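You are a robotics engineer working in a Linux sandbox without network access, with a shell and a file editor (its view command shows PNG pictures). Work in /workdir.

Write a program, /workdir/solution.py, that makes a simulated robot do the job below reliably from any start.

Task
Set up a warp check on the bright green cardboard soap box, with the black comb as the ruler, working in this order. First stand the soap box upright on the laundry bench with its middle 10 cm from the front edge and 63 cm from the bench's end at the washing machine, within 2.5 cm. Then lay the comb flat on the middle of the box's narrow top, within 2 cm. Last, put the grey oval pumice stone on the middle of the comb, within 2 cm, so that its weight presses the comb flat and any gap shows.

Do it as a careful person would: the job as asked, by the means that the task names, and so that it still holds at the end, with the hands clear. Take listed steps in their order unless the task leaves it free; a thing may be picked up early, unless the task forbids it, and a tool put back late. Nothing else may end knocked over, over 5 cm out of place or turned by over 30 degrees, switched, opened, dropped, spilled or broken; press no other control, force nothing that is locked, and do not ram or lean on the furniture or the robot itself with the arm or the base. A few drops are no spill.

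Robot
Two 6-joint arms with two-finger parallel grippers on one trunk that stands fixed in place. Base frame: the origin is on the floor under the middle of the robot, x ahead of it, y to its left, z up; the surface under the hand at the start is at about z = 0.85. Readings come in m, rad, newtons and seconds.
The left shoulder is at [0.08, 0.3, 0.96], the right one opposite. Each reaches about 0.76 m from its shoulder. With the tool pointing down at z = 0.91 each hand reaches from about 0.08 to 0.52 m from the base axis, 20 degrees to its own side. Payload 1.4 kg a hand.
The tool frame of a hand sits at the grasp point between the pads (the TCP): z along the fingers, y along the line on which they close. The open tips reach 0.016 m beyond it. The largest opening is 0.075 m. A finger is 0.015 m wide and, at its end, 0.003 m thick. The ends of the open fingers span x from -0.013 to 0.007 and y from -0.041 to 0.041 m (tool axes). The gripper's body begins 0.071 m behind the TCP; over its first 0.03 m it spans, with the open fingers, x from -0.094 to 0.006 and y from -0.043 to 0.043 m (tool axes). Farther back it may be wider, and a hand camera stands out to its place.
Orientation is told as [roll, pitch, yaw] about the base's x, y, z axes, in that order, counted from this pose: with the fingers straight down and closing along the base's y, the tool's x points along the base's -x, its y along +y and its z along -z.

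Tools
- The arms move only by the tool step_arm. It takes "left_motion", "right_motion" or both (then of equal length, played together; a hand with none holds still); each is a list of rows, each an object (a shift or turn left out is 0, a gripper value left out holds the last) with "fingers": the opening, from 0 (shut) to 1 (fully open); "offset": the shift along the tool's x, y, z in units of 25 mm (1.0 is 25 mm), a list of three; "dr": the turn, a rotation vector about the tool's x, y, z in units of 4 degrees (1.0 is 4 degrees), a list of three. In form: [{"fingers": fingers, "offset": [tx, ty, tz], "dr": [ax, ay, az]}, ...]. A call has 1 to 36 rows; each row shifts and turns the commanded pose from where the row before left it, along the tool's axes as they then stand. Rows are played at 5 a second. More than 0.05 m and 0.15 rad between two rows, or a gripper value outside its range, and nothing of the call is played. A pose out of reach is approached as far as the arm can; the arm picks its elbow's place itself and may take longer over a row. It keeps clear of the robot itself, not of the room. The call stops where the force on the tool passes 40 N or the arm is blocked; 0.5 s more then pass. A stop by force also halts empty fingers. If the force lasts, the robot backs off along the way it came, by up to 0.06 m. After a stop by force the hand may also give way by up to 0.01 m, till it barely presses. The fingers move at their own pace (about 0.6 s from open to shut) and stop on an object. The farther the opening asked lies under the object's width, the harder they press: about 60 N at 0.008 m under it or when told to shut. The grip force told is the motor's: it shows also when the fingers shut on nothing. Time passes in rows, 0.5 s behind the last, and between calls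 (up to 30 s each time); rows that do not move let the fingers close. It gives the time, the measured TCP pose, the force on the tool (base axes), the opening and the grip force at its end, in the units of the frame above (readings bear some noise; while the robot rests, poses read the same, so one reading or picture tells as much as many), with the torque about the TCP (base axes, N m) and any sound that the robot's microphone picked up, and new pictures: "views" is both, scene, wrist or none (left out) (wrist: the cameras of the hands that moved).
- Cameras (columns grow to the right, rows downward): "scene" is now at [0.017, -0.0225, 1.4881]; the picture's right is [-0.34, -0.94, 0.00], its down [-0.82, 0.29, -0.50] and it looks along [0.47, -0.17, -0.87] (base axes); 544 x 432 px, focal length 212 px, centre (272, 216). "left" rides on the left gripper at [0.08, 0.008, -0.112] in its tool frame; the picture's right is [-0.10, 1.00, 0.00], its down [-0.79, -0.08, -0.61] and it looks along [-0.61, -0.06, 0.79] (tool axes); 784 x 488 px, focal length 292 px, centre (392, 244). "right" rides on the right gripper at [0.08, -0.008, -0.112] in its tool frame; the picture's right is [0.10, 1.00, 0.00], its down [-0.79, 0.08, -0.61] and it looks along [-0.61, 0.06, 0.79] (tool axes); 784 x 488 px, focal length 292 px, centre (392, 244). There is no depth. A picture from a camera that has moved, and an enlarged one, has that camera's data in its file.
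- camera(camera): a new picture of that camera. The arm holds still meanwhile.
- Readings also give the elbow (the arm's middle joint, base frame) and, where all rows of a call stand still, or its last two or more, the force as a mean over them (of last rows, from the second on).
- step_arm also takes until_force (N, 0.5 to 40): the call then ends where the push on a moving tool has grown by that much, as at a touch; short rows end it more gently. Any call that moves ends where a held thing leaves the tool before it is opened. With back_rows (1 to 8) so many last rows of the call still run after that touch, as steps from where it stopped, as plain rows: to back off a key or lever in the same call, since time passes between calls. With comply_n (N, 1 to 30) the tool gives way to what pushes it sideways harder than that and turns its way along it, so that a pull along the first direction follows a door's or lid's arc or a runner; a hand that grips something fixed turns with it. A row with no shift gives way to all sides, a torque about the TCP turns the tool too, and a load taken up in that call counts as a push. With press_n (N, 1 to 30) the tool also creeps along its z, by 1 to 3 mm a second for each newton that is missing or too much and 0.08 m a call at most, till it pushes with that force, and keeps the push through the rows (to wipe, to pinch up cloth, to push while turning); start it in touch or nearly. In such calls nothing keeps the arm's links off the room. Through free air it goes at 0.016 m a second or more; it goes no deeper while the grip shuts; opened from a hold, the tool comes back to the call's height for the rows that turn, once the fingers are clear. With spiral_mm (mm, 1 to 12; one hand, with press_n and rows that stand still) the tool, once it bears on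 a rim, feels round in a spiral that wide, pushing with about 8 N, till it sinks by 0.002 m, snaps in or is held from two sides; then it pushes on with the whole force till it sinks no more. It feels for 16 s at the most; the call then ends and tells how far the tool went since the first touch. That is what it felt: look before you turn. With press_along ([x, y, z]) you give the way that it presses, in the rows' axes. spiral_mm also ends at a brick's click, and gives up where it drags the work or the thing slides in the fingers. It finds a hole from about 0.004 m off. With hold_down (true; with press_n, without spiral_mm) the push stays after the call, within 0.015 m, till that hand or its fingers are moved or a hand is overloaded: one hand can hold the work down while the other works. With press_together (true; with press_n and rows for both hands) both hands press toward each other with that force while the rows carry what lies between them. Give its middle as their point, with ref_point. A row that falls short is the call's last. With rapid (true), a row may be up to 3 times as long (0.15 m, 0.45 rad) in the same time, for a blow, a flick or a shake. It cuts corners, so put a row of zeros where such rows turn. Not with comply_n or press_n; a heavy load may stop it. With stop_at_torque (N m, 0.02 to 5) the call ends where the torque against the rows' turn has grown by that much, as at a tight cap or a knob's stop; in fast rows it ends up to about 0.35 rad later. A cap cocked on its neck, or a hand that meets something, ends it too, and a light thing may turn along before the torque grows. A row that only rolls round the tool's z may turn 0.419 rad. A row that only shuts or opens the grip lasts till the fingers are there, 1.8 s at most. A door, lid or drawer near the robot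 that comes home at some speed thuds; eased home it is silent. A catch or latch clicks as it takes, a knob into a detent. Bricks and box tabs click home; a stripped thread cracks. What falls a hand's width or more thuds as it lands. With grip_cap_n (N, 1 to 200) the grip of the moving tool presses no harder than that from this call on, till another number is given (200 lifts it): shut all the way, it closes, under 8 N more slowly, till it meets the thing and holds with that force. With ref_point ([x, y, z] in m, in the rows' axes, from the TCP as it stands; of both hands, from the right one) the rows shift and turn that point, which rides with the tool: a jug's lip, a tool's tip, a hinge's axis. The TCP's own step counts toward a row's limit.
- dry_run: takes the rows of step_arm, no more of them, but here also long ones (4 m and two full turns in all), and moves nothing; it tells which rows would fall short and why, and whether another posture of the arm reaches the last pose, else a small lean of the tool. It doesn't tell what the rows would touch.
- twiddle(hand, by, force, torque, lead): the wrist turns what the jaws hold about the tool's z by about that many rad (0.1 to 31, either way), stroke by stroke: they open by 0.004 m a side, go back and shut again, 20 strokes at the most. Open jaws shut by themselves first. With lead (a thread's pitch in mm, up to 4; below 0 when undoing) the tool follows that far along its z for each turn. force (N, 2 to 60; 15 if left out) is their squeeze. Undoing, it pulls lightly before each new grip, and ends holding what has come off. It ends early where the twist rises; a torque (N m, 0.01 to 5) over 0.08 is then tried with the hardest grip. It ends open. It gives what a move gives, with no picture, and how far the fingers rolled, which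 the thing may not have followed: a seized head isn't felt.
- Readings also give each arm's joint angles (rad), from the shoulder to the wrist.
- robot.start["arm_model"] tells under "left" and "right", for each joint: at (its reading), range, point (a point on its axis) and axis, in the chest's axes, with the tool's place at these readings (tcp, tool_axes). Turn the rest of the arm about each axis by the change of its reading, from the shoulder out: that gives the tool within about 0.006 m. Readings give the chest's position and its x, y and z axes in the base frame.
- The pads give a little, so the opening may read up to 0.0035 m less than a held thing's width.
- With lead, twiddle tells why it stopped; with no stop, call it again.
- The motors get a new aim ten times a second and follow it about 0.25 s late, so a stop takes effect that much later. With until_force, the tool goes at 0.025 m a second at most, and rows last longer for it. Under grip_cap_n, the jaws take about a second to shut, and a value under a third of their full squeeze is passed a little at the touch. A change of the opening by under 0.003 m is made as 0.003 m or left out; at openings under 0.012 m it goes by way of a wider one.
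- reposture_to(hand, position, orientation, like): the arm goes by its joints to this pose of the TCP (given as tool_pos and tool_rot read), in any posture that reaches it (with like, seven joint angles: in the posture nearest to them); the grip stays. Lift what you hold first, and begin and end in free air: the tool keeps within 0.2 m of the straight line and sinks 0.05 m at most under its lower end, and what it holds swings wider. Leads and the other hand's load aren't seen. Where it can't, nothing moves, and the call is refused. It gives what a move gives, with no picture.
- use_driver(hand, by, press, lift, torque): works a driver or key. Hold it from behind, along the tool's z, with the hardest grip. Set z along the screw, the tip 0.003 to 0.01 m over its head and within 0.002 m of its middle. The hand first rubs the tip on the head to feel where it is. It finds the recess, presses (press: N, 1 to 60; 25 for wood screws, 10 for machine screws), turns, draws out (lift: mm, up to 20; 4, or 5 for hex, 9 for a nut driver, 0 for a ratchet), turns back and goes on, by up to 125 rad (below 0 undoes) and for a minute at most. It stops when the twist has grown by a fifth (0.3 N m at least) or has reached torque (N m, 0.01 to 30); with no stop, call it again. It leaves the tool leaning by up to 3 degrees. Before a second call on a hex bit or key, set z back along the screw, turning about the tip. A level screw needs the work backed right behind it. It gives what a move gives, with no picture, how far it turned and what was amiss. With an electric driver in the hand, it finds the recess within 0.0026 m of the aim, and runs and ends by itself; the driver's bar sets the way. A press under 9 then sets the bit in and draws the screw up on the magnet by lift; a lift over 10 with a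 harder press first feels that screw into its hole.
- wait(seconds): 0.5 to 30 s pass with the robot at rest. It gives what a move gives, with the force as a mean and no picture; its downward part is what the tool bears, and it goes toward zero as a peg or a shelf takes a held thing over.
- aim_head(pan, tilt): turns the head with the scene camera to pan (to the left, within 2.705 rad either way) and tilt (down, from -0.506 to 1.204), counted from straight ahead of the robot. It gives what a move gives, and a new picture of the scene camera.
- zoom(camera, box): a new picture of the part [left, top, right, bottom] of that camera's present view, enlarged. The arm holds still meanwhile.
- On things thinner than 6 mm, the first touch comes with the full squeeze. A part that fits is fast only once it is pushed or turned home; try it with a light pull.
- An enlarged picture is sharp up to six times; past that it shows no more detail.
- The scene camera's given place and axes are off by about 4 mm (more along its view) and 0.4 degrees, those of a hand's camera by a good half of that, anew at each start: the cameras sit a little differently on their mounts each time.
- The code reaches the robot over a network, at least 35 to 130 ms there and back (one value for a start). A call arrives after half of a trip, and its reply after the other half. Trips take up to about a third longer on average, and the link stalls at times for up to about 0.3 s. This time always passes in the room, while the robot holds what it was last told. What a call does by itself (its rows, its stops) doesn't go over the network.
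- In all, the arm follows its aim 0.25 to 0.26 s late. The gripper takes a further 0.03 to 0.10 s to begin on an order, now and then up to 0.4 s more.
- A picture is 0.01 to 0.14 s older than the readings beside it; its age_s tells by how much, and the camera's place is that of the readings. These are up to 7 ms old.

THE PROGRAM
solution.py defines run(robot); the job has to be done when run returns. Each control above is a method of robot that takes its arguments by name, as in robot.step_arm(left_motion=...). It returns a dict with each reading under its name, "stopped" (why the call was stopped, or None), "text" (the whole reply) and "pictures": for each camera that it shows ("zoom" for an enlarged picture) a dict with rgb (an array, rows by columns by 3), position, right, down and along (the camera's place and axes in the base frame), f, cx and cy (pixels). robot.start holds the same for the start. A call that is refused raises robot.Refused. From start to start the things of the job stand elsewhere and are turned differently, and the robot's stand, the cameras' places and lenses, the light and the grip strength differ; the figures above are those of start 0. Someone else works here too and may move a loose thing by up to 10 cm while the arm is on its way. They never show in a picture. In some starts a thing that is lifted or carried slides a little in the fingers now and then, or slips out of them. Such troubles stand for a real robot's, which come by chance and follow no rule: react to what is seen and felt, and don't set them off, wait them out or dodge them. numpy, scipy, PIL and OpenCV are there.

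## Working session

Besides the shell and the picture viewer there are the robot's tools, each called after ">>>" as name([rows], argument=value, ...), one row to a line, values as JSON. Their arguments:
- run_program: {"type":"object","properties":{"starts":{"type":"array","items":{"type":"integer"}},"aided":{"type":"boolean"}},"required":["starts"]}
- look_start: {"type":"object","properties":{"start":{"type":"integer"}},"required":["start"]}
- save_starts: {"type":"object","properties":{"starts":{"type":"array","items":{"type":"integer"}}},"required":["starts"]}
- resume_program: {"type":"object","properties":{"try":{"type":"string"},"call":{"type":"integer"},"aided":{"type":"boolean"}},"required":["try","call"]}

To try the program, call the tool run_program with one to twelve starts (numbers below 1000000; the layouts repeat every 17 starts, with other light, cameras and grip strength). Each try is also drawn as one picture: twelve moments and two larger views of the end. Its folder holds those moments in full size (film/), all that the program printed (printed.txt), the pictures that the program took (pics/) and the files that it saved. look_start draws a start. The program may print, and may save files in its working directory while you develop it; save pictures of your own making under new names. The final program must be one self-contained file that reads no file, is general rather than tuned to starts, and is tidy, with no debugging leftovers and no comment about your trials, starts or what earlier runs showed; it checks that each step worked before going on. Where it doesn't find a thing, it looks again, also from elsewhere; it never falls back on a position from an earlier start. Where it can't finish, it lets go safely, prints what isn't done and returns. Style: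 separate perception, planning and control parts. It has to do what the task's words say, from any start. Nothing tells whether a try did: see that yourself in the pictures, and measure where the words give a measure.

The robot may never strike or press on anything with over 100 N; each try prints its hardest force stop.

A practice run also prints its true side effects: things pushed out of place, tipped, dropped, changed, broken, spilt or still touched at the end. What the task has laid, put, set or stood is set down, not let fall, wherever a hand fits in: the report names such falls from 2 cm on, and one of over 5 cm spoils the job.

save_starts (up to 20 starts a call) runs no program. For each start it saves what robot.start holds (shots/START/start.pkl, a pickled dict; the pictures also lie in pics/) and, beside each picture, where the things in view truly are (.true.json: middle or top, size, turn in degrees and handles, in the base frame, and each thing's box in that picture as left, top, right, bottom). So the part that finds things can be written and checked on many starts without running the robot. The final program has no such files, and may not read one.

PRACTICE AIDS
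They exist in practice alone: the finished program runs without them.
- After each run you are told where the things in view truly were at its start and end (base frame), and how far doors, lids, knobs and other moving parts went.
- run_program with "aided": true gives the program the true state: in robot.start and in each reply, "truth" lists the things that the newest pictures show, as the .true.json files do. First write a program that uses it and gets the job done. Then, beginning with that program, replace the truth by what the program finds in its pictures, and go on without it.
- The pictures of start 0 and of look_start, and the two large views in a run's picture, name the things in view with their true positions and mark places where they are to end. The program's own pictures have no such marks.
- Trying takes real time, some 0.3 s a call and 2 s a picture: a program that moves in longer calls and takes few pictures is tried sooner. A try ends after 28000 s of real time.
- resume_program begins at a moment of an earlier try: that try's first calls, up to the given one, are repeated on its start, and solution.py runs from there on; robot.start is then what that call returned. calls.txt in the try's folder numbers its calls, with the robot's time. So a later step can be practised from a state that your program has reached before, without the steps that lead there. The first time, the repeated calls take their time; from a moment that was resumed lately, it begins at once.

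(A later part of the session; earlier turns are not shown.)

```bash
cd /workdir && wc -l src/*.py && ls
```

```text
  146 src/a_head.py
  249 src/b_views.py
  405 src/c_things.py
  357 src/d_plan.py
  192 src/e_control.py
  331 src/f_job.py
 1680 total
build.py
chk.sh
dbgdraw.py
dbgtail.py
ed.py
endpics.py
final_v1.py
fv.py
inject.py
lg.sh
lib.py
mkinj.py
mont.py
pics
probe2.py
reg1.py
runs
shots
sol_keep.py
solution.py
src
src_v1
src_v2
src_v3
src_v4
src_v5
start0
t1.py
t10.py
t11.py
t12.py
t13.py
t14.py
t15.py
t16.py
t17.py
t18.py
t19.py
t2.py
t20.py
t21.py
t22.py
t23.py
t24.py
t25.py
t26.py
t27.py
t3.py
t30.py
t31.py
t32.py
t33.py
t34.py
t35.py
t4.py
t5.py
t6.py
t7.py
t8.py
t9.py
tab.py
unused.py
v
```

```bash
cd /workdir && cat src/a_head.py src/c_things.py
```

```text
"""Warp check: stand the soap box at its mark, lay the comb on it, weigh it with the pumice.

The head camera maps the veins of the bench top. Matching a hand camera's picture to that
map gives the hand's true pose, which the motor readings miss by some degrees.
"""
import contextlib
import itertools
import math
from collections import Counter, namedtuple
from dataclasses import dataclass, replace

import cv2
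import numpy as np
from scipy import linalg, ndimage
from scipy.optimize import least_squares
from scipy.spatial.transform import Rotation


# ======================================================================================
# The job and its geometry (metres, radians, newtons)
# ======================================================================================

BENCH_Z = 0.85
FROM_FRONT = 0.10
FROM_END = 0.63

HANDS = ("right", "left")
MAX_OPENING = 0.075
TOOL_DOWN = np.diag([-1.0, 1.0, -1.0])
UP = np.array([0.0, 0.0, 1.0])


def turn(rotation_vector):
    return Rotation.from_rotvec(rotation_vector).as_matrix()


def turn_of(matrix):
    return Rotation.from_matrix(matrix).as_rotvec()


@dataclass(frozen=True)
class Pose:
    R: np.ndarray
    p: np.ndarray

    @staticmethod
    def level(x, y, z, yaw):
        return Pose(turn([0, 0, yaw]), np.array([x, y, z], float))

    def __matmul__(self, other):
        return Pose(self.R @ other.R, self.R @ other.p + self.p)

    def inverse(self):
        return Pose(self.R.T, -self.R.T @ self.p)

    def apply(self, points):
        return np.asarray(points) @ self.R.T + self.p

    def shifted(self, shift):
        return Pose(self.R, self.p + shift)

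    def nudged(self, step):
        """Shifted by step[:3] and turned in place by step[3:], both in the outer axes."""
        return Pose(turn(step[3:]) @ self.R, self.p + step[:3])

    def step_to(self, other):
        return np.r_[other.p - self.p, turn_of(other.R @ self.R.T)]

    @property
    def yaw(self):
        return np.arctan2(self.R[1, 0], self.R[0, 0])


IDENTITY = Pose(np.eye(3), np.zeros(3))


def block(xs, ys, zs):
    return np.array(list(itertools.product(xs, ys, zs)), float)


@dataclass(frozen=True, eq=False)
class Thing:
    """A convex thing; its x runs along its length and the fingers close along its y."""
    name: str
    size: np.ndarray
    shape: np.ndarray      # corner points, as fractions of the size
    opening: float         # of the fingers as they come down round it
    tip_height: float      # of the fingertips over its underside
    slack: float           # how far off that place the fingers may close
    grip_force: float
    tolerance: float       # of its place in the stack

    @property
    def points(self):
        return self.shape * self.size

    def rims(self, pose):
        """The bodies whose outlines show: the whole thing, and the dome of a domed one."""
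        points = pose.apply(self.points)
        return [points, points[self.shape[:, 2] > 0]] if self.shape is DOMED_OVAL else [points]

    def bottom(self, pose):
        return pose.apply(self.points)[:, 2].min()

    def top(self, pose):
        return pose.apply(self.points)[:, 2].max()

    def is_raised(self, pose):
        return self.bottom(pose) > BENCH_Z + 0.03


CUBOID = block(*[(-0.5, 0.5)] * 3)
DOMED_OVAL = np.array([(r * np.cos(a), r * np.sin(a), z)
                       for r, z in ((0.43, -0.5), (0.49, -0.27), (0.496, 0.12), (0.34, 0.5))
                       for a in np.linspace(0, 2 * np.pi, 20, endpoint=False)])

BOX = Thing("soap box", np.array([0.085, 0.034, 0.058]), CUBOID,
            opening=0.064, tip_height=0.020, slack=0.005, grip_force=12, tolerance=0.025)
COMB = Thing("comb", np.array([0.166, 0.034, 0.004]), CUBOID,
             opening=0.050, tip_height=0.0005, slack=0.0012, grip_force=20, tolerance=0.02)
STONE = Thing("pumice stone", np.array([0.086, 0.052, 0.028]), DOMED_OVAL,
              opening=0.075, tip_height=0.003, slack=0.0012, grip_force=20, tolerance=0.02)
STACK = (BOX, COMB, STONE)

TIP = np.array([0.005, 0.0, 0.016])
FINGER_LEAN = np.radians(22)


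def tip_marks(opening):
    """The two fingertips, in the tool's axes, as the hand's camera sees them."""
    return np.array([[0.007, side * (opening / 2 + 0.0018), 0.015] for side in (-1, 1)])


def hand_parts(opening):
    """Corner points of the fingers, the rail and the motor in the tool's axes."""
    profile = ((0.007, 0.016, 0.004), (0.001, 0.015, 0.004), (0.009, -0.039, 0.021),
               (-0.040, -0.031, 0.018), (0.010, -0.071, 0.027), (-0.060, -0.071, 0.027))
    fingers = [np.array([(x, side * (opening / 2 + y), z) for x, z, thickness in profile
                         for y in (0, thickness)]) for side in (-1, 1)]
    return fingers + [block((-0.094, 0.010), (-0.055, 0.055), (-0.101, -0.060)),
                      block((-0.080, -0.010), (-0.035, 0.035), (-0.20, -0.10))]


HAND_CAMERA = block((0.068, 0.104), (-0.024, 0.024), (-0.138, -0.102))


@dataclass(frozen=True)
class Bench:
    """The top's front corner at the washing machine; x points inward, y along the front."""
    corner: Pose

    @property
    def mark(self):
        return self.corner.apply([FROM_FRONT, FROM_END, 0])

    def depth(self, points):
        """How far points lie behind the front edge."""
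        return self.corner.inverse().apply(points)[..., 0]

    def in_work_area(self, point):
        depth, along, _ = self.corner.inverse().apply(point)
        return -0.02 < depth < 0.38 and along > 0 and abs(point[1]) < 0.65


def sample(image, pixels):
    return cv2.remap(image, pixels.astype(np.float32), None, cv2.INTER_LINEAR,
                     borderMode=cv2.BORDER_REPLICATE)


def tones_along(view, frame, xs, ys):
    """The picture's tones on a raster in the level plane of a frame."""
    points = frame.apply(block(xs, ys, [0]).reshape(len(xs), len(ys), 3))
    return tones(sample(blur(view.rgb, 0.7), view.project(points)))


def find_front_edge(view, y_middle):
    """A frame on the innermost long straight line of the bench's front (x inward), or None."""
    xs, ys = np.arange(0.20, 0.55, CELL), np.arange(-0.2, 0.2, 0.003)
    best = None
    for yaw in np.radians(np.arange(-12, 12.1, 0.2)):
        frame = Pose.level(0, y_middle, BENCH_Z, yaw)
        tone = tones_along(view, frame, xs, ys)
        steps = np.array_split(tone[4:] - tone[:-4], 9, axis=1)
        lines = np.linalg.norm(np.median([part.mean(1) for part in steps], axis=0), axis=1)
        if best is None or (lines ** 2).sum() > (best[0] ** 2).sum():
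            best = lines, frame
    lines, frame = best
    trace("front", lines.max(), np.median(lines))  # DEBUG
    if lines.max() < 0.07:
        return None
    last = np.flatnonzero(lines > max(0.06, 0.25 * lines.max()))[-1]
    first = max(last - 6, 0)
    return frame @ IDENTITY.shifted([xs[2 + first + lines[first:last + 1].argmax()], 0, 0])


def find_bench_end(view, front):
    """Follows the front edge to the right, to where the warm top meets the white machine."""
    xs, ys = np.arange(0.06, 0.30, 0.003), np.arange(-0.25, -1.0, -CELL)
    bright, warm, _ = np.median(tones_along(view, front, xs, ys), axis=0).T
    for k in range(25, len(ys) - 70):
        top, beyond = np.median(warm[k - 25:k - 5]), np.median(warm[k + 35:k + 70])
        drops = bright[k - 6:k + 7] - bright[k - 2:k + 11]
        if 0.1 < top - beyond < 0.5 and drops.argmax() == 4 and drops[4] > 0.15:
            return Bench(front @ IDENTITY.shifted([0, ys[k], 0]))
    return None


# ======================================================================================
# Perception: the things and the fingers
# ======================================================================================


def outline(view, points):
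    """A convex body's outline: its pixels, the outward normal of each side, its body points."""
    pixels = view.project(points)
    order = cv2.convexHull(pixels.astype(np.float32), returnPoints=False).ravel()
    sides = pixels[np.roll(order, -1)] - pixels[order]
    normals = sides[:, ::-1] * (1, -1) / np.linalg.norm(sides, axis=1)[:, None]
    return pixels[order], normals, points[order]


def stations(view, points, count):
    """Points of a convex body spread evenly along its outline, with the outline's normals."""
    pixels, normals, corners = outline(view, points)
    lengths = np.r_[0, np.linalg.norm(np.roll(pixels, -1, 0) - pixels, axis=1).cumsum()]
    marks = (np.arange(count) + 0.5) * lengths[-1] / count
    sides = np.searchsorted(lengths, marks) - 1
    ends = np.stack([sides, (sides + 1) % len(corners)])
    weights = np.abs(lengths[[sides + 1, sides]] - marks)
    weights *= np.array([view.scale(corner) for corner in corners])[ends]
    return (corners[ends] * (weights / weights.sum(0))[..., None]).sum(0), normals[sides]


def outside_by(view, points, pixels):
    """How many pixels each of these lies outside a body's outline."""
    corners, normals, _ = outline(view, points)
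    return (pixels @ normals.T - (corners * normals).sum(1)).max(1)


def silhouette(view, *bodies):
    mask = np.zeros(view.rgb.shape[:2], np.uint8)
    for points in bodies:
        corners = np.clip(outline(view, points)[0], -8000, 8000)
        cv2.fillConvexPoly(mask, np.round(corners * 4).astype(np.int32), 1, shift=2)
    return mask > 0


def ramp(values, zero, one):
    return np.clip((values - zero) / (one - zero), 0, 1).astype(np.float32)


def bench_colour(view):
    """The colour of the bench top in a picture that shows the work area."""
    pixels = np.stack(np.meshgrid(*(np.arange(0, n, 4) for n in view.size)), -1)
    x, y, _ = np.moveaxis(view.ground(pixels), -1, 0)
    on_bench = (x > 0.33) & (x < 0.75) & (np.abs(y) < 0.55)
    tone = tones(blur(view.rgb, 1.5)[::4, ::4])
    bright, warm, green = bench_tone(tone[on_bench] if on_bench.sum() > 200
                                     else tone.reshape(-1, 3))
    return np.exp(bright + np.array([1, 0, -1]) * warm / 2 + np.array([-1, 2, -1]) * green / 3)


def greenness(balanced):
    r, g, b = np.moveaxis(balanced, -1, 0)
    return (g - np.maximum(r, b)) / (g + 0.1)


def likeness(thing, view, near):
    """For each pixel, from 0 to 1, how much it looks like the thing at about that place."""
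    per_mm = view.scale(near) * 0.001
    balanced = (view.rgb + 0.5) / bench_colour(view)

    def filled(image, millimetres):
        width = 2 * round(millimetres * per_mm / 2) + 1
        disc = cv2.getStructuringElement(cv2.MORPH_ELLIPSE, (max(width, 3),) * 2)
        return cv2.morphologyEx(image, cv2.MORPH_CLOSE, disc)

    smooth = blur(balanced, 0.8)
    r, g, b = np.moveaxis(smooth, -1, 0)
    if thing is BOX:
        green = ramp(greenness(smooth), 0.03, 0.23)
        lettering = ramp(np.log((g + b) / (2 * r)), 0.04, 0.12)
        return np.maximum(filled(green, 3), filled(green, 16) * lettering)
    not_green = ramp(greenness(smooth), 0.33, 0.03)
    if thing is COMB:
        return filled(ramp(np.maximum(g, r), 0.6, 0.28) * not_green, 4)
    # The stone is only a little cooler in colour than the bench around it.
    red, _, blue = np.moveaxis(blur(balanced, max(1.2, per_mm)), -1, 0)
    warm = np.log(red / blue)
    plain = (g > 0.6) & (np.abs(warm) < 0.1) & (not_green > 0.8)
    small = [cv2.resize(np.float32(image), None, fx=1 / 8, fy=1 / 8, interpolation=cv2.INTER_AREA)
             for image in (warm * plain, plain)]
    total, count = (blur(image, 5 * per_mm) for image in small)
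    warm -= cv2.resize(total / (count + 0.01), tuple(view.size))
    return (ramp(warm, 0, -0.065) * ramp(warm, -0.35, -0.22) * not_green
            * ramp(g, 0.17, 0.26) * ramp(g, 1.15, 1.0))


def greyness(view):
    """For each pixel, from 0 to 1, whether the stone could look so in any light or shade."""
    balanced = blur((view.rgb + 0.5) / bench_colour(view), 1.5)
    r, g, b = np.moveaxis(balanced, -1, 0)
    return (ramp(g, 0.1, 0.2) * ramp(g, 0.98, 0.86) * ramp(greenness(balanced), 0.1, 0.04)
            * ramp(np.abs(np.log(r / b) + 0.04), 0.22, 0.14))


class Edges:
    """How much each place of a picture looks like the rim of a thing that lies about at pose.

    covers are the corner points of the bodies that may hide it.
    """

    def __init__(self, thing, view, pose, covers):
        self.view = view
        points = pose.apply(thing.points)
        self.per_mm = max(1.0, view.scale(pose.p) * 0.001)
        self.hidden = grow(silhouette(view, *covers), 3)
        self.blind = np.float32(grow(self.hidden, round(2 * self.per_mm)))
        self.blind[[0, -1]] = self.blind[:, [0, -1]] = 1
        self.image = likeness(thing, view, max(points, key=view.scale) if thing is COMB else pose.p)
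        sigma = 0.8 * self.per_mm
        self.slope = np.dstack(np.gradient(blur(self.image, sigma))[::-1]) * sigma * 5
        self.contrast = np.zeros_like(self.slope)
        self.foreign = np.zeros_like(self.image)
        if thing is STONE:
            self.foreign = 1 - greyness(view)
            # Its colour fades in the shade, but its rim stays a sharp step in brightness.
            self.slope *= 0.5
            self.contrast = np.dstack(np.gradient(tones(blur(view.rgb, 1.3))[..., 0])[::-1]) / 0.04

    def filled(self, points):
        """The mean likeness within the part of a body's outline that is in sight."""
        inside = silhouette(self.view, points) & ~self.hidden
        return self.image[inside].sum() / max(inside.sum(), 1)

    def strength(self, pixels, normals):
        """About 1 or more on a clear rim with these normals, and whether it is in sight."""
        slope, contrast = ((sample(image, pixels) * normals).sum(-1)
                           for image in (self.slope, self.contrast))
        return np.maximum(-slope, 0) + np.abs(contrast), sample(self.blind, pixels) == 0

    def scores(self, points, shifts):
        """How well the outline of a body lies on rims, for each of these shifts of the body."""
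        places, normals = stations(self.view, points, 72)
        pixels = self.view.project(places + shifts[:, None])
        on, in_sight = self.strength(pixels, normals)
        within = pixels - 3 * self.per_mm * normals
        inside, _ = self.strength(within, normals)
        gains = (np.tanh(on) - 0.4 * np.tanh(inside) - sample(self.foreign, within)) * in_sight
        return gains.sum(1) / (in_sight.sum(1) + 8)

    def nearest(self, points, millimetres):
        """Where the outline is in sight: the rim's pixel, whether it is clear, and the normal."""
        places, normals = stations(self.view, points, 120)
        places = self.view.project(places)
        offsets = np.linspace(-1, 1, 25)
        steps = (offsets * millimetres * self.per_mm)[:, None] * normals[:, None]
        along = normals[:, None, ::-1] * (1, -1) * self.per_mm
        profiles = np.mean([self.strength(places[:, None] + steps + side * along,
                                          normals[:, None])[0] for side in (-1, 0, 1)], axis=0)
        peaks = profiles == ndimage.maximum_filter1d(profiles, 3)
        peaks[:, [0, -1]] = False
        foreign = sample(self.foreign, places[:, None] + steps - 2 * self.per_mm * normals[:, None])
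        ranks = np.tanh(profiles) * peaks * (1 - 0.5 * offsets ** 2) * (1 - foreign)
        rows, best = np.arange(len(places)), ranks.argmax(1)
        in_sight = sample(self.blind, places[None])[0] == 0
        edges = places + steps[rows, best]
        return edges[in_sight], ranks[rows, best][in_sight] > 0.3, normals[in_sight]


# How far a guess may be off: three shifts and three turns.
ROUGH = np.array([0.025, 0.025, 0, 0, 0, 0.45])
RESTING = np.array([0.015, 0.015, 0, 0, 0, 0.2])
JUST_TAKEN = np.array([0.002, 0.001, 0.002, 0.02, 0.02, 0.05])
SINKING = np.array([0.002, 0, 0.021, 0, 0.03, 0])
SWINGING = np.array([0.018, 0, 0.021, 0, 0.45, 0])

# What a fit has to show: the share of its outline that lies on rims, that share on its
# weakest sides, and the mean likeness inside it.
PROOF = {BOX: np.array([0.55, 0.3, 0.4]), COMB: np.array([0.6, 0.45, 0.6]),
         STONE: np.array([0.75, 0.6, 0.35])}

Fit = namedtuple("Fit", "pose share filled")


def scan(thing, edges, guess, free):
    """The best amounts, on a raster, of the two shifts and the turn that are free."""
    sweeps = np.linalg.norm(free[:3], axis=0) + np.linalg.norm(free[3:], axis=0) * thing.size[0] / 3
    first, second, turns = (np.linspace(-1, 1, 2 * round(sweep / 0.0016) + 1) for sweep in sweeps)
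    amounts = block(first, second, [0])
    scores = []
    for amount in turns:
        rims = thing.rims(guess.nudged(free[:, 2] * amount))
        scores.append(np.mean([edges.scores(rim, amounts @ free[:3].T) for rim in rims], axis=0)
                      - 0.06 * np.sqrt((amounts ** 2).sum(1) + amount ** 2))
    row, column = np.unravel_index(np.argmax(scores), np.shape(scores))
    return amounts[column] + (0, 0, turns[row])


def fit_outline(thing, view, guess, spread, covers, axes=np.eye(3), rigour=1.0):
    """The thing's Fit near a guess, from its outline; None if the picture doesn't show it.

    spread tells how far the guess may be shifted along the axes and turned about them,
    and rigour how much of the usual proof is asked for.
    """
    edges = Edges(thing, view, guess, covers)
    free = np.kron(np.eye(2), axes) @ np.diag(spread)[:, spread > 0]
    amounts = scan(thing, edges, guess, free) if free.shape[1] == 3 else np.zeros(free.shape[1])

    def rims(values):
        return thing.rims(guess.nudged(free @ values))

    def misfit(values, found):
        gaps = np.concatenate([outside_by(view, rim, pixels[clear]) / edges.per_mm
                               for rim, (pixels, clear, _) in zip(rims(values), found)])
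        return np.r_[3 * values, 0.7 * np.sign(gaps) * np.sqrt(np.log1p((gaps / 0.7) ** 2))]

    for millimetres in (3.5, 2.5, 2.5):
        found = [edges.nearest(rim, millimetres) for rim in rims(amounts)]
        amounts = least_squares(misfit, amounts, args=(found,), ftol=1e-4).x
    pose = guess.nudged(free @ amounts)
    (pixels, clear, normals), body = found[0], rims(amounts)[0]
    agrees = clear & (np.abs(outside_by(view, body, pixels)) < 1.8 * edges.per_mm)
    share = agrees.sum() / max(len(agrees), 72 if spread is ROUGH else 48)
    # The same share, on the sides of the outline where it is least.
    least = linalg.eigvalsh(*(n.T @ n + np.eye(2) for n in (normals[agrees], normals)))[0]
    filled = edges.filled(body)
    # In the fingers, shade and the light from other things change the colours.
    needed = rigour * PROOF[thing] * (1, 1, spread is RESTING or spread is ROUGH)
    good = ((share, least, filled) >= needed).all()
    trace("fit", thing, view, guess, pose, pixels[clear], edges.hidden, edges.image, agrees.sum(), len(pixels), filled, least, spread, axes, covers, good)  # DEBUG
    return Fit(pose, share, filled) if good else None


def fit_held(thing, view, guess, covers):
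    """The Fit of a thing in the fingers. It is taken to have swung only on strong evidence."""
    sunk = fit_outline(thing, view, guess, SINKING, covers, guess.R)
    if sunk and sunk.share > 0.88:
        return sunk
    swung = fit_outline(thing, view, guess, SWINGING, covers, guess.R)
    return swung if swung and swung.share > max(0.9, sunk.share + 0.1 if sunk else 0) else sunk


def search(thing, view, bench, covers):
    """Rough poses of whatever has the thing's colour and shape, best first.

    It may lie on the bench, or at the height that it has in the stack.
    """
    hidden = silhouette(view, *covers)
    centre = view.ground(view.centre)
    thin = round(0.22 * thing.size[1] * view.scale(centre))
    image, rim = likeness(thing, view, centre), 0
    if thing is STONE:
        # The darkest greys may be the comb's, so the stone's patch lacks its shaded rim.
        image, rim = image * (likeness(COMB, view, centre) < 0.7), round(thin / 3)
    mask = (blur(image, thin / 2) > 0.4) & ~hidden
    labels, count = ndimage.label(grow(mask, -thin))
    balanced = view.rgb / bench_colour(view)
    raised = sum(other.size[2] for other in STACK[:STACK.index(thing)])
    found = []
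    for label, surface in itertools.product(range(1, count + 1), {BENCH_Z, BENCH_Z + raised}):
        blob = grow(labels == label, thin + rim)
        spots = view.ground(np.argwhere(blob)[:, ::-1], surface + thing.size[2] / 2)
        place = np.r_[cv2.minAreaRect(np.float32(spots[:, :2]))[0], spots[0, 2]]
        colour = np.median(balanced[blob], axis=0)
        if (blob.sum() < 80 or not bench.in_work_area(place)
                or thing is BOX and greenness(colour) < 0.25
                or thing is STONE and colour.mean() < 0.42):
            continue
        poses = [Pose.level(*place, yaw) for yaw in np.radians(range(-90, 90, 6))]
        models = [silhouette(view, pose.apply(thing.points)) & ~hidden for pose in poses]
        overlaps = np.array([(model & blob).sum() / (model | blob).sum() for model in models])
        peaks = overlaps == ndimage.maximum_filter1d(overlaps, 5, mode="wrap")
        found += [(overlaps[k], poses[k]) for k in np.flatnonzero(peaks & (overlaps > 0.35))]
    trace("search", thing.name, [round(float(f[0]), 2) for f in found])  # DEBUG
    return [pose for _, pose in sorted(found, key=lambda trial: -trial[0])]


def find_clutter(view, bench, known):
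    """Blocks (pose, size) round all else that lies on the front part of the bench."""
    grid = Grid(0.2, 0.85, -0.6, 0.55)
    rgb, covered = grid.rectify(view)
    depth = bench.depth(grid.points())
    explained = sample(np.float32(grow(silhouette(view, *known), 5)), view.project(grid.points()))
    other = ~bench_like(tones(blur(rgb, 1.5)) - tones(bench_colour(view)))
    other &= covered & (depth > 0.01) & (depth < 0.42) & (explained == 0)
    contours, _ = cv2.findContours(np.uint8(other), cv2.RETR_EXTERNAL, cv2.CHAIN_APPROX_SIMPLE)
    blocks = []
    for contour in contours:
        if cv2.contourArea(contour) > 150:
            middle, sides, angle = cv2.minAreaRect(contour[:, 0, ::-1].copy())
            size = np.r_[sides, min(35, *sides)] * CELL
            x, y, z = grid.points(middle)
            blocks.append((Pose.level(x, y, z + size[2] / 2, np.radians(angle)), size))
    return blocks


def still_there(thing, view, pose, covers):
    """Whether the box or the comb is at this pose, as far as the place is in sight."""
    edges = Edges(thing, view, pose, covers)
    inside = block(*(np.linspace(-0.42, 0.42, count) for count in (19, 7, 5))) * thing.size
    pixels = view.project(pose.apply(inside))[None]
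    seen = sample(edges.image, pixels)[sample(edges.blind, pixels) == 0]
    trace("support", thing.name, seen.mean())  # DEBUG
    if thing is BOX and len(seen) > 0.7 * len(inside):
        fit = fit_outline(thing, view, pose, RESTING, covers)
        return fit is not None and np.linalg.norm(fit.pose.p - pose.p) < 0.006
    return len(seen) == 0 or seen.mean() > 0.65


def looks_bare(view, footprint, covers):
    """Whether the part of a patch of the bench top that is in sight is free of the things."""
    patch = silhouette(view, footprint) & ~grow(silhouette(view, *covers), 8)
    taken = np.max([likeness(thing, view, footprint.mean(0)) for thing in STACK], axis=0) > 0.8
    trace("bare", int(patch.sum()), int((patch & grow(taken, -2)).sum()))  # DEBUG
    return (patch & grow(taken, -2)).sum() < max(0.1 * patch.sum(), 60)


def find_tip(view, guess):
    """The pixel of a fingertip near a guess, or None if it doesn't stand out cleanly."""
    half, fine = 24, 4
    u, v = np.round(guess).astype(int) - half
    grey = view.rgb[v:v + 2 * half + 12, u:u + 2 * half].mean(-1)
    grey = cv2.resize(blur(grey, 0.6), None, fx=fine, fy=fine, interpolation=cv2.INTER_CUBIC)
    finger, behind = np.percentile(grey, (8, 70))
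    labels, _ = ndimage.label(grey < (finger + behind) / 2)
    if behind < 1.8 * finger or not labels[-1].any():
        return None
    blob = labels == np.bincount(labels[-1])[1:].argmax() + 1
    widths = blob.sum(1) / fine
    top = np.argmax(widths >= 2.5)
    if not 2 * fine < top < len(widths) - 13 * fine:
        return None
    if not (7.5 < widths[top + 4 * fine] < 11.2 and 15 < widths[top + 12 * fine] < 20):
        return None
    column = np.flatnonzero(blob[top + 2 * fine]).mean()
    return np.array([u, v]) + (np.array([column, top]) + 0.5) / fine - 0.5


def camera_shift(view, opening):
    """How far a hand's camera sits from its stated place (view in tool axes), or None."""
    marks = tip_marks(opening)
    tips = [find_tip(view, pixel) for pixel in view.project(marks)]
    if any(tip is None for tip in tips):
        return None
    rays = view.rays(tips)
    depths = np.linalg.lstsq(np.c_[-rays[0], rays[1]], marks[1] - marks[0], rcond=None)[0]
    shifts = marks - view.pose.p - rays * depths[:, None]
    return shifts.mean(0) if np.linalg.norm(shifts[0] - shifts[1]) < 0.001 else None
```

```bash
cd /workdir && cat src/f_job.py
```

```text
# ======================================================================================
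# The job: keeping track of the things
# ======================================================================================


def confirm(world, thing, view, pose, covers=(), spread=RESTING):
    """The thing's Fit if the picture shows it resting near this pose.

    Higher things may hide it. Two things show only weakly: the box through the teeth of the
    comb, and the stone in the shade of the box.
    """
    higher = {other: place.apply(other.points) for other, place in world.poses.items()
              if other is not thing and other.top(place) > thing.top(pose) + 0.002}
    rigour = 1.0
    if thing is BOX and higher.pop(COMB, None) is not None:
        rigour = 0.6
    elif thing is STONE and BOX in higher and math.dist(world.poses[BOX].p, pose.p) < 0.08:
        rigour = 0.85
    return fit_outline(thing, view, pose, spread, [*covers, *higher.values()], rigour=rigour)


def best_match(world, thing, trials, covers=()):
    """The best Fit for some pictures and rough guesses (view, pose), or None.

    An outline hardly tells how high a thing lies; the box under it, or its absence, does.
    """
    best, best_score = None, 0
    for view, guess in trials:
        fit = confirm(world, thing, view, guess, covers, ROUGH)
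        score = fit.share * (1 + fit.filled) if fit else 0
        if fit and thing.is_raised(fit.pose):
            below = level_on(BOX, fit.pose.p, fit.pose.yaw, BENCH_Z)
            box = confirm(world.with_thing(thing, fit.pose), BOX, view, below, covers, ROUGH)
            score *= 2 if box else 0.5
        if score > best_score:
            best, best_score = fit, score
    return best


class Lookout:
    """Keeps the world up to date from the head's camera and the hands'."""

    def __init__(self, head, arms):
        self.head, self.arms = head, arms
        for arm in arms.values():
            arm.move(arm.pose.shifted(0.08 * UP), picture=True)
        self.clear_hands()
        views = self.calibrate_head()
        self.world = World(self.find_bench(), {}, [])
        self.map = BenchMap(self.world.bench)
        head.aim(*Head.FRONT)
        views += [head.zoom(Grid(0.26, 0.74, y, y + 0.42).corners()) for y in (-0.64, -0.25, 0.14)]
        for view in views:
            self.map.add(view)
        for arm in arms.values():
            arm.see(self.map)

    def clear_hands(self):
        for arm in self.arms.values():
            arm.park()

    def calibrate_head(self):
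        middle = Grid(0.3, 0.72, -0.3, 0.12)
        views = []
        for pan, tilt in (Head.FRONT, (0.45, 1.2), (0.1, 0.45), (-0.9, 0.7)):
            self.head.aim(pan, tilt)
            views.append(self.head.zoom(middle.corners()))
        self.head.offset = mount_offset(views, middle)
        trace("head", self.head.offset)  # DEBUG
        return [self.head.corrected(view) for view in views]

    def find_bench(self):
        for pan, tilt, y in ((-0.6, 0.8, -0.15), (-0.3, 0.95, 0.0), (-0.9, 0.7, -0.3)):
            self.head.aim(pan, tilt)
            front = find_front_edge(self.head.zoom(Grid(0.2, 0.55, y - 0.2, y + 0.2).corners()), y)
            if front is not None:
                view = self.head.zoom(front.apply(block((0, 0.35), (-0.4 - y, -1.05 - y), (0,))))
                bench = find_bench_end(view, front)
                if bench is not None:
                    trace("mark", bench.mark, bench.corner.yaw)  # DEBUG
                    return bench
        raise Trouble("the bench's front edge or its end at the washing machine wasn't found")

    def find_by_head(self, thing, overview, guesses):
        for guess in guesses:
            fit = confirm(self.world, thing, self.head.close_up(guess.p), guess)
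            if fit:
                return fit
        guesses = search(thing, overview, self.world.bench, ())[:4]
        return best_match(self.world, thing, [(self.head.close_up(g.p), g) for g in guesses])

    def find_by_hand(self, thing, guesses):
        """Looks along the bench from in front, beginning where the thing was last."""
        ys = [guess.p[1] + 0.05 for guess in guesses[:1]] + [-0.15, -0.4, 0.15, 0.4]
        for y in ys:
            arm = self.arms["right" if y < 0 else "left"]
            point = np.array([self.world.bench.mark[0] - 0.07, y]) - arm.reach.base[:2]
            arm.travel(arm.facing(np.arctan2(*point[::-1]), min(np.hypot(*point), 0.4)),
                       opening=MAX_OPENING, picture=True)
            view, covers = arm.see(self.map), arm.bodies()
            arm.park()
            found = search(thing, view, self.world.bench, covers)[:4]
            fit = best_match(self.world, thing, [(view, g) for g in guesses + found], covers)
            if fit:
                return fit
        return None

    def look(self):
        """Finds the things afresh, from the top of the stack down, with the hands clear."""
        self.clear_hands()
        world = self.world
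        overview = self.head.zoom(Grid(0.28, 0.8, -0.56, 0.5).corners())
        for thing in STACK[::-1]:
            guesses = world.likely_poses(thing)
            world.poses.pop(thing, None)
            fit = self.find_by_head(thing, overview, guesses) or self.find_by_hand(thing, guesses)
            if fit:
                world.poses[thing] = fit.pose
        known = [pose.apply(thing.points) for thing, pose in world.poses.items()]
        world.clutter = find_clutter(overview, world.bench, known)
        trace("world", world)  # DEBUG


# ======================================================================================
# The job: moving one thing
# ======================================================================================


class Transfer:
    """Carries out one Move, watching the thing all the way."""

    def __init__(self, lookout, planner, move):
        self.lookout, self.world, self.planner = lookout, lookout.world, planner
        self.move, self.thing, self.arm = move, move.thing, lookout.arms[move.hand]
        # The thing's pose in the tool's axes: as it was taken, and as the camera makes it out.
        self.hold = self.image = None

    def run(self):
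        try:
            self.pick()
            self.set_down(self.move.goal)
        except Trouble:
            self.put_back()
            raise

    @property
    def pose(self):
        return self.arm.pose @ self.hold

    def holding(self):
        return (self.hold is not None and self.arm.squeeze > 2
                and self.arm.width > 0.5 * self.thing.size[1])

    def aim(self):
        """Where the tool has to go to take the thing, by the newest picture."""
        arm, thing = self.arm, self.thing
        view = arm.see(self.lookout.map)
        fit = confirm(self.world, thing, view, self.world.poses[thing], arm.bodies())
        if not fit:
            raise Trouble(f"the {thing.name} is no longer where it was")
        self.world.poses[thing] = fit.pose
        return fit.pose @ self.move.grasp

    def pick(self):
        arm, thing = self.arm, self.thing
        above = thing.size[2] - thing.tip_height + 0.012
        self.world.poses[thing] = self.move.start
        arm.travel(backed_off(self.move.start @ self.move.grasp, above + 0.03),
                   opening=thing.opening, picture=True)
        arm.correct(backed_off(self.aim(), above), picture=True)
        tool = self.aim()
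        if not arm.is_at(backed_off(tool, above), 0.003):
            arm.correct(backed_off(tool, above), picture=True)
            tool = self.aim()
        arm.check_located()
        arm.correct(tool.shifted(0.006 * UP), picture=True)
        self.aim()
        arm.settle(tool, thing.slack, tries=3)
        if np.linalg.norm(arm.pose.p - tool.p) > thing.slack + 0.007:
            raise Trouble(f"the fingers didn't get down round the {thing.name}")
        arm.hold_still(7, opening=0, grip_cap_n=thing.grip_force, picture=True)
        if not -0.006 < arm.width - thing.size[1] < 0.004:
            raise Trouble(f"the fingers didn't close on the {thing.name}")
        view = arm.see(self.lookout.map)
        hold = arm.pose.inverse() @ self.world.poses[thing]
        self.hold = hold.shifted([0, -hold.p[1], 0])
        fit = fit_outline(thing, view, self.pose, RESTING / 4, arm.bodies())
        trace("grasp", arm, tool, self.hold, fit and arm.pose.inverse() @ fit.pose)  # DEBUG
        if fit:
            self.hold = arm.pose.inverse() @ fit.pose
        fit = fit_outline(thing, view, self.pose, JUST_TAKEN, arm.bodies(), arm.pose.R)
        self.image = arm.pose.inverse() @ fit.pose if fit else self.hold
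        trace("held", arm, self.hold, fit and self.image)  # DEBUG

    def watch(self):
        """Checks by the newest picture that the thing is still held, and how it has slid."""
        arm = self.arm
        if not self.holding():
            raise Trouble(f"the {self.thing.name} slipped out of the fingers")
        view = arm.see(self.lookout.map)
        fit = fit_held(self.thing, view, arm.pose @ self.image, arm.bodies())
        trace("held", arm, self.image, fit and arm.pose.inverse() @ fit.pose)  # DEBUG
        if fit:
            image = arm.pose.inverse() @ fit.pose
            self.hold, self.image = image @ self.image.inverse() @ self.hold, image
        return view

    def carry(self, poses):
        self.arm.move(*[pose @ self.hold.inverse() for pose in poses], picture=True)
        return self.watch()

    def check_place(self, goal, view):
        """Makes sure that what is to carry the thing is still there, and nothing else."""
        covers = [*self.arm.bodies(), self.pose.apply(self.thing.points)]
        support = max(self.world.under(self.thing, goal), key=STACK.index, default=None)
        if support:
            if not still_there(support, view, self.world.poses[support], covers):
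                self.world.clutter.append((self.world.poses[support], support.size + (0.2, 0.2, 0)))
                raise Trouble(f"the {support.name} has moved")
        elif not looks_bare(view, goal.apply(self.thing.points) * (1, 1, 0) + BENCH_Z * UP, covers):
            self.world.clutter.append((goal, self.thing.size + (0.1, 0.1, 0)))
            raise Trouble(f"something lies where the {self.thing.name} is to go")

    def set_down(self, goal):
        arm, thing = self.arm, self.thing
        route = carry_route(self.world, thing, self.pose, goal, self.hold.inverse())
        beside = next(k for k, pose in enumerate(route)
                      if np.linalg.norm((pose.p - goal.p)[:2]) < 0.08)
        self.check_place(goal, self.carry(route[:beside + 1]))
        self.carry(route[beside:])
        arm.check_located()
        for height in (0.010, 0.004, 0, 0):
            grasp = self.hold.inverse()
            if self.planner.merit(self.world, arm.name, thing, goal, grasp) == -np.inf:
                raise Trouble(f"the {thing.name} has slid too far in the fingers")
            tool = goal.shifted(height * UP) @ grasp
            if not arm.is_at(tool, 0.002):
                arm.correct(tool, picture=True)
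                self.watch()
        trace("release", arm, goal, self.pose)  # DEBUG
        if np.linalg.norm(self.pose.p - goal.p) > 0.009:
            raise Trouble(f"the {thing.name} didn't get down to its place")
        self.world.poses[thing] = goal
        self.let_go()

    def let_go(self):
        arm, thing = self.arm, self.thing
        self.hold = None
        arm.hold_still(3, opening=max(arm.width, thing.size[1]) + 0.012)
        arm.move(backed_off(arm.pose, thing.size[2] - thing.tip_height + 0.015), pace=0.01)

    def put_back(self):
        """Frees the hand after a trouble: what it still holds goes down on the bench."""
        for _ in range(3):
            if self.holding():
                refuges = self.planner.refuges(self.world, self.move, self.hold.inverse())
                with contextlib.suppress(Trouble):
                    return self.set_down(refuges[0] if refuges else self.move.start)
        if self.holding():
            drop = self.thing.bottom(self.pose) - BENCH_Z
            with contextlib.suppress(Trouble):
                self.arm.correct(self.arm.pose.shifted(-drop * UP), until_force=6)
        return self.let_go()


# ======================================================================================
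# The job: the order of the work
# ======================================================================================

MOST_MOVES = 24
MOST_SETBACKS = 3
STEPS = {BOX: "stand the soap box at its place on the bench",
         COMB: "lay the comb on the box",
         STONE: "put the pumice stone on the comb"}


def next_thing(world):
    """The first thing that isn't well within its tolerance; a loaded one gets more leeway."""
    for thing in STACK:
        if world.miss(thing) > (0.8 if world.load_on(thing) else 0.55) * thing.tolerance:
            return thing
    return None


def plan_move(world, planner, thing):
    if thing not in world.poses:
        raise Trouble(f"the {thing.name} wasn't found")
    move = planner.next_move(world, thing)
    trace("move", move)  # DEBUG
    if move is None:
        raise Trouble(f"no hand can move the {thing.name}")
    return move


def build_stack(lookout, planner):
    """Looks, makes the next move and looks again, till all is in place or nothing helps."""
    setbacks = 0
    for _ in range(MOST_MOVES):
        move = None
        try:
            lookout.look()
            thing = next_thing(lookout.world)
            if thing is None:
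                return
            move = plan_move(lookout.world, planner, thing)
            setbacks = 0
            Transfer(lookout, planner, move).run()
        except Trouble as trouble:
            if move:
                planner.note_failure(move)
            setbacks += 1
            if setbacks > MOST_SETBACKS:
                raise
            print(f"Looking again: {trouble}.")
    lookout.look()


def run(robot):
    arms = {name: Arm(robot, name) for name in HANDS}
    lookout = None
    try:
        lookout = Lookout(Head(robot), arms)
        build_stack(lookout, Planner({name: arm.margin for name, arm in arms.items()}))
    except Trouble as trouble:
        print(f"Stopping: {trouble}.")
    for arm in arms.values():
        with contextlib.suppress(Trouble):
            arm.park()
    missing = [step for thing, step in STEPS.items()
               if lookout is None or lookout.world.miss(thing) > thing.tolerance]
    print("Not done: " + "; ".join(missing) + "." if missing else "The warp check is set up.")
```

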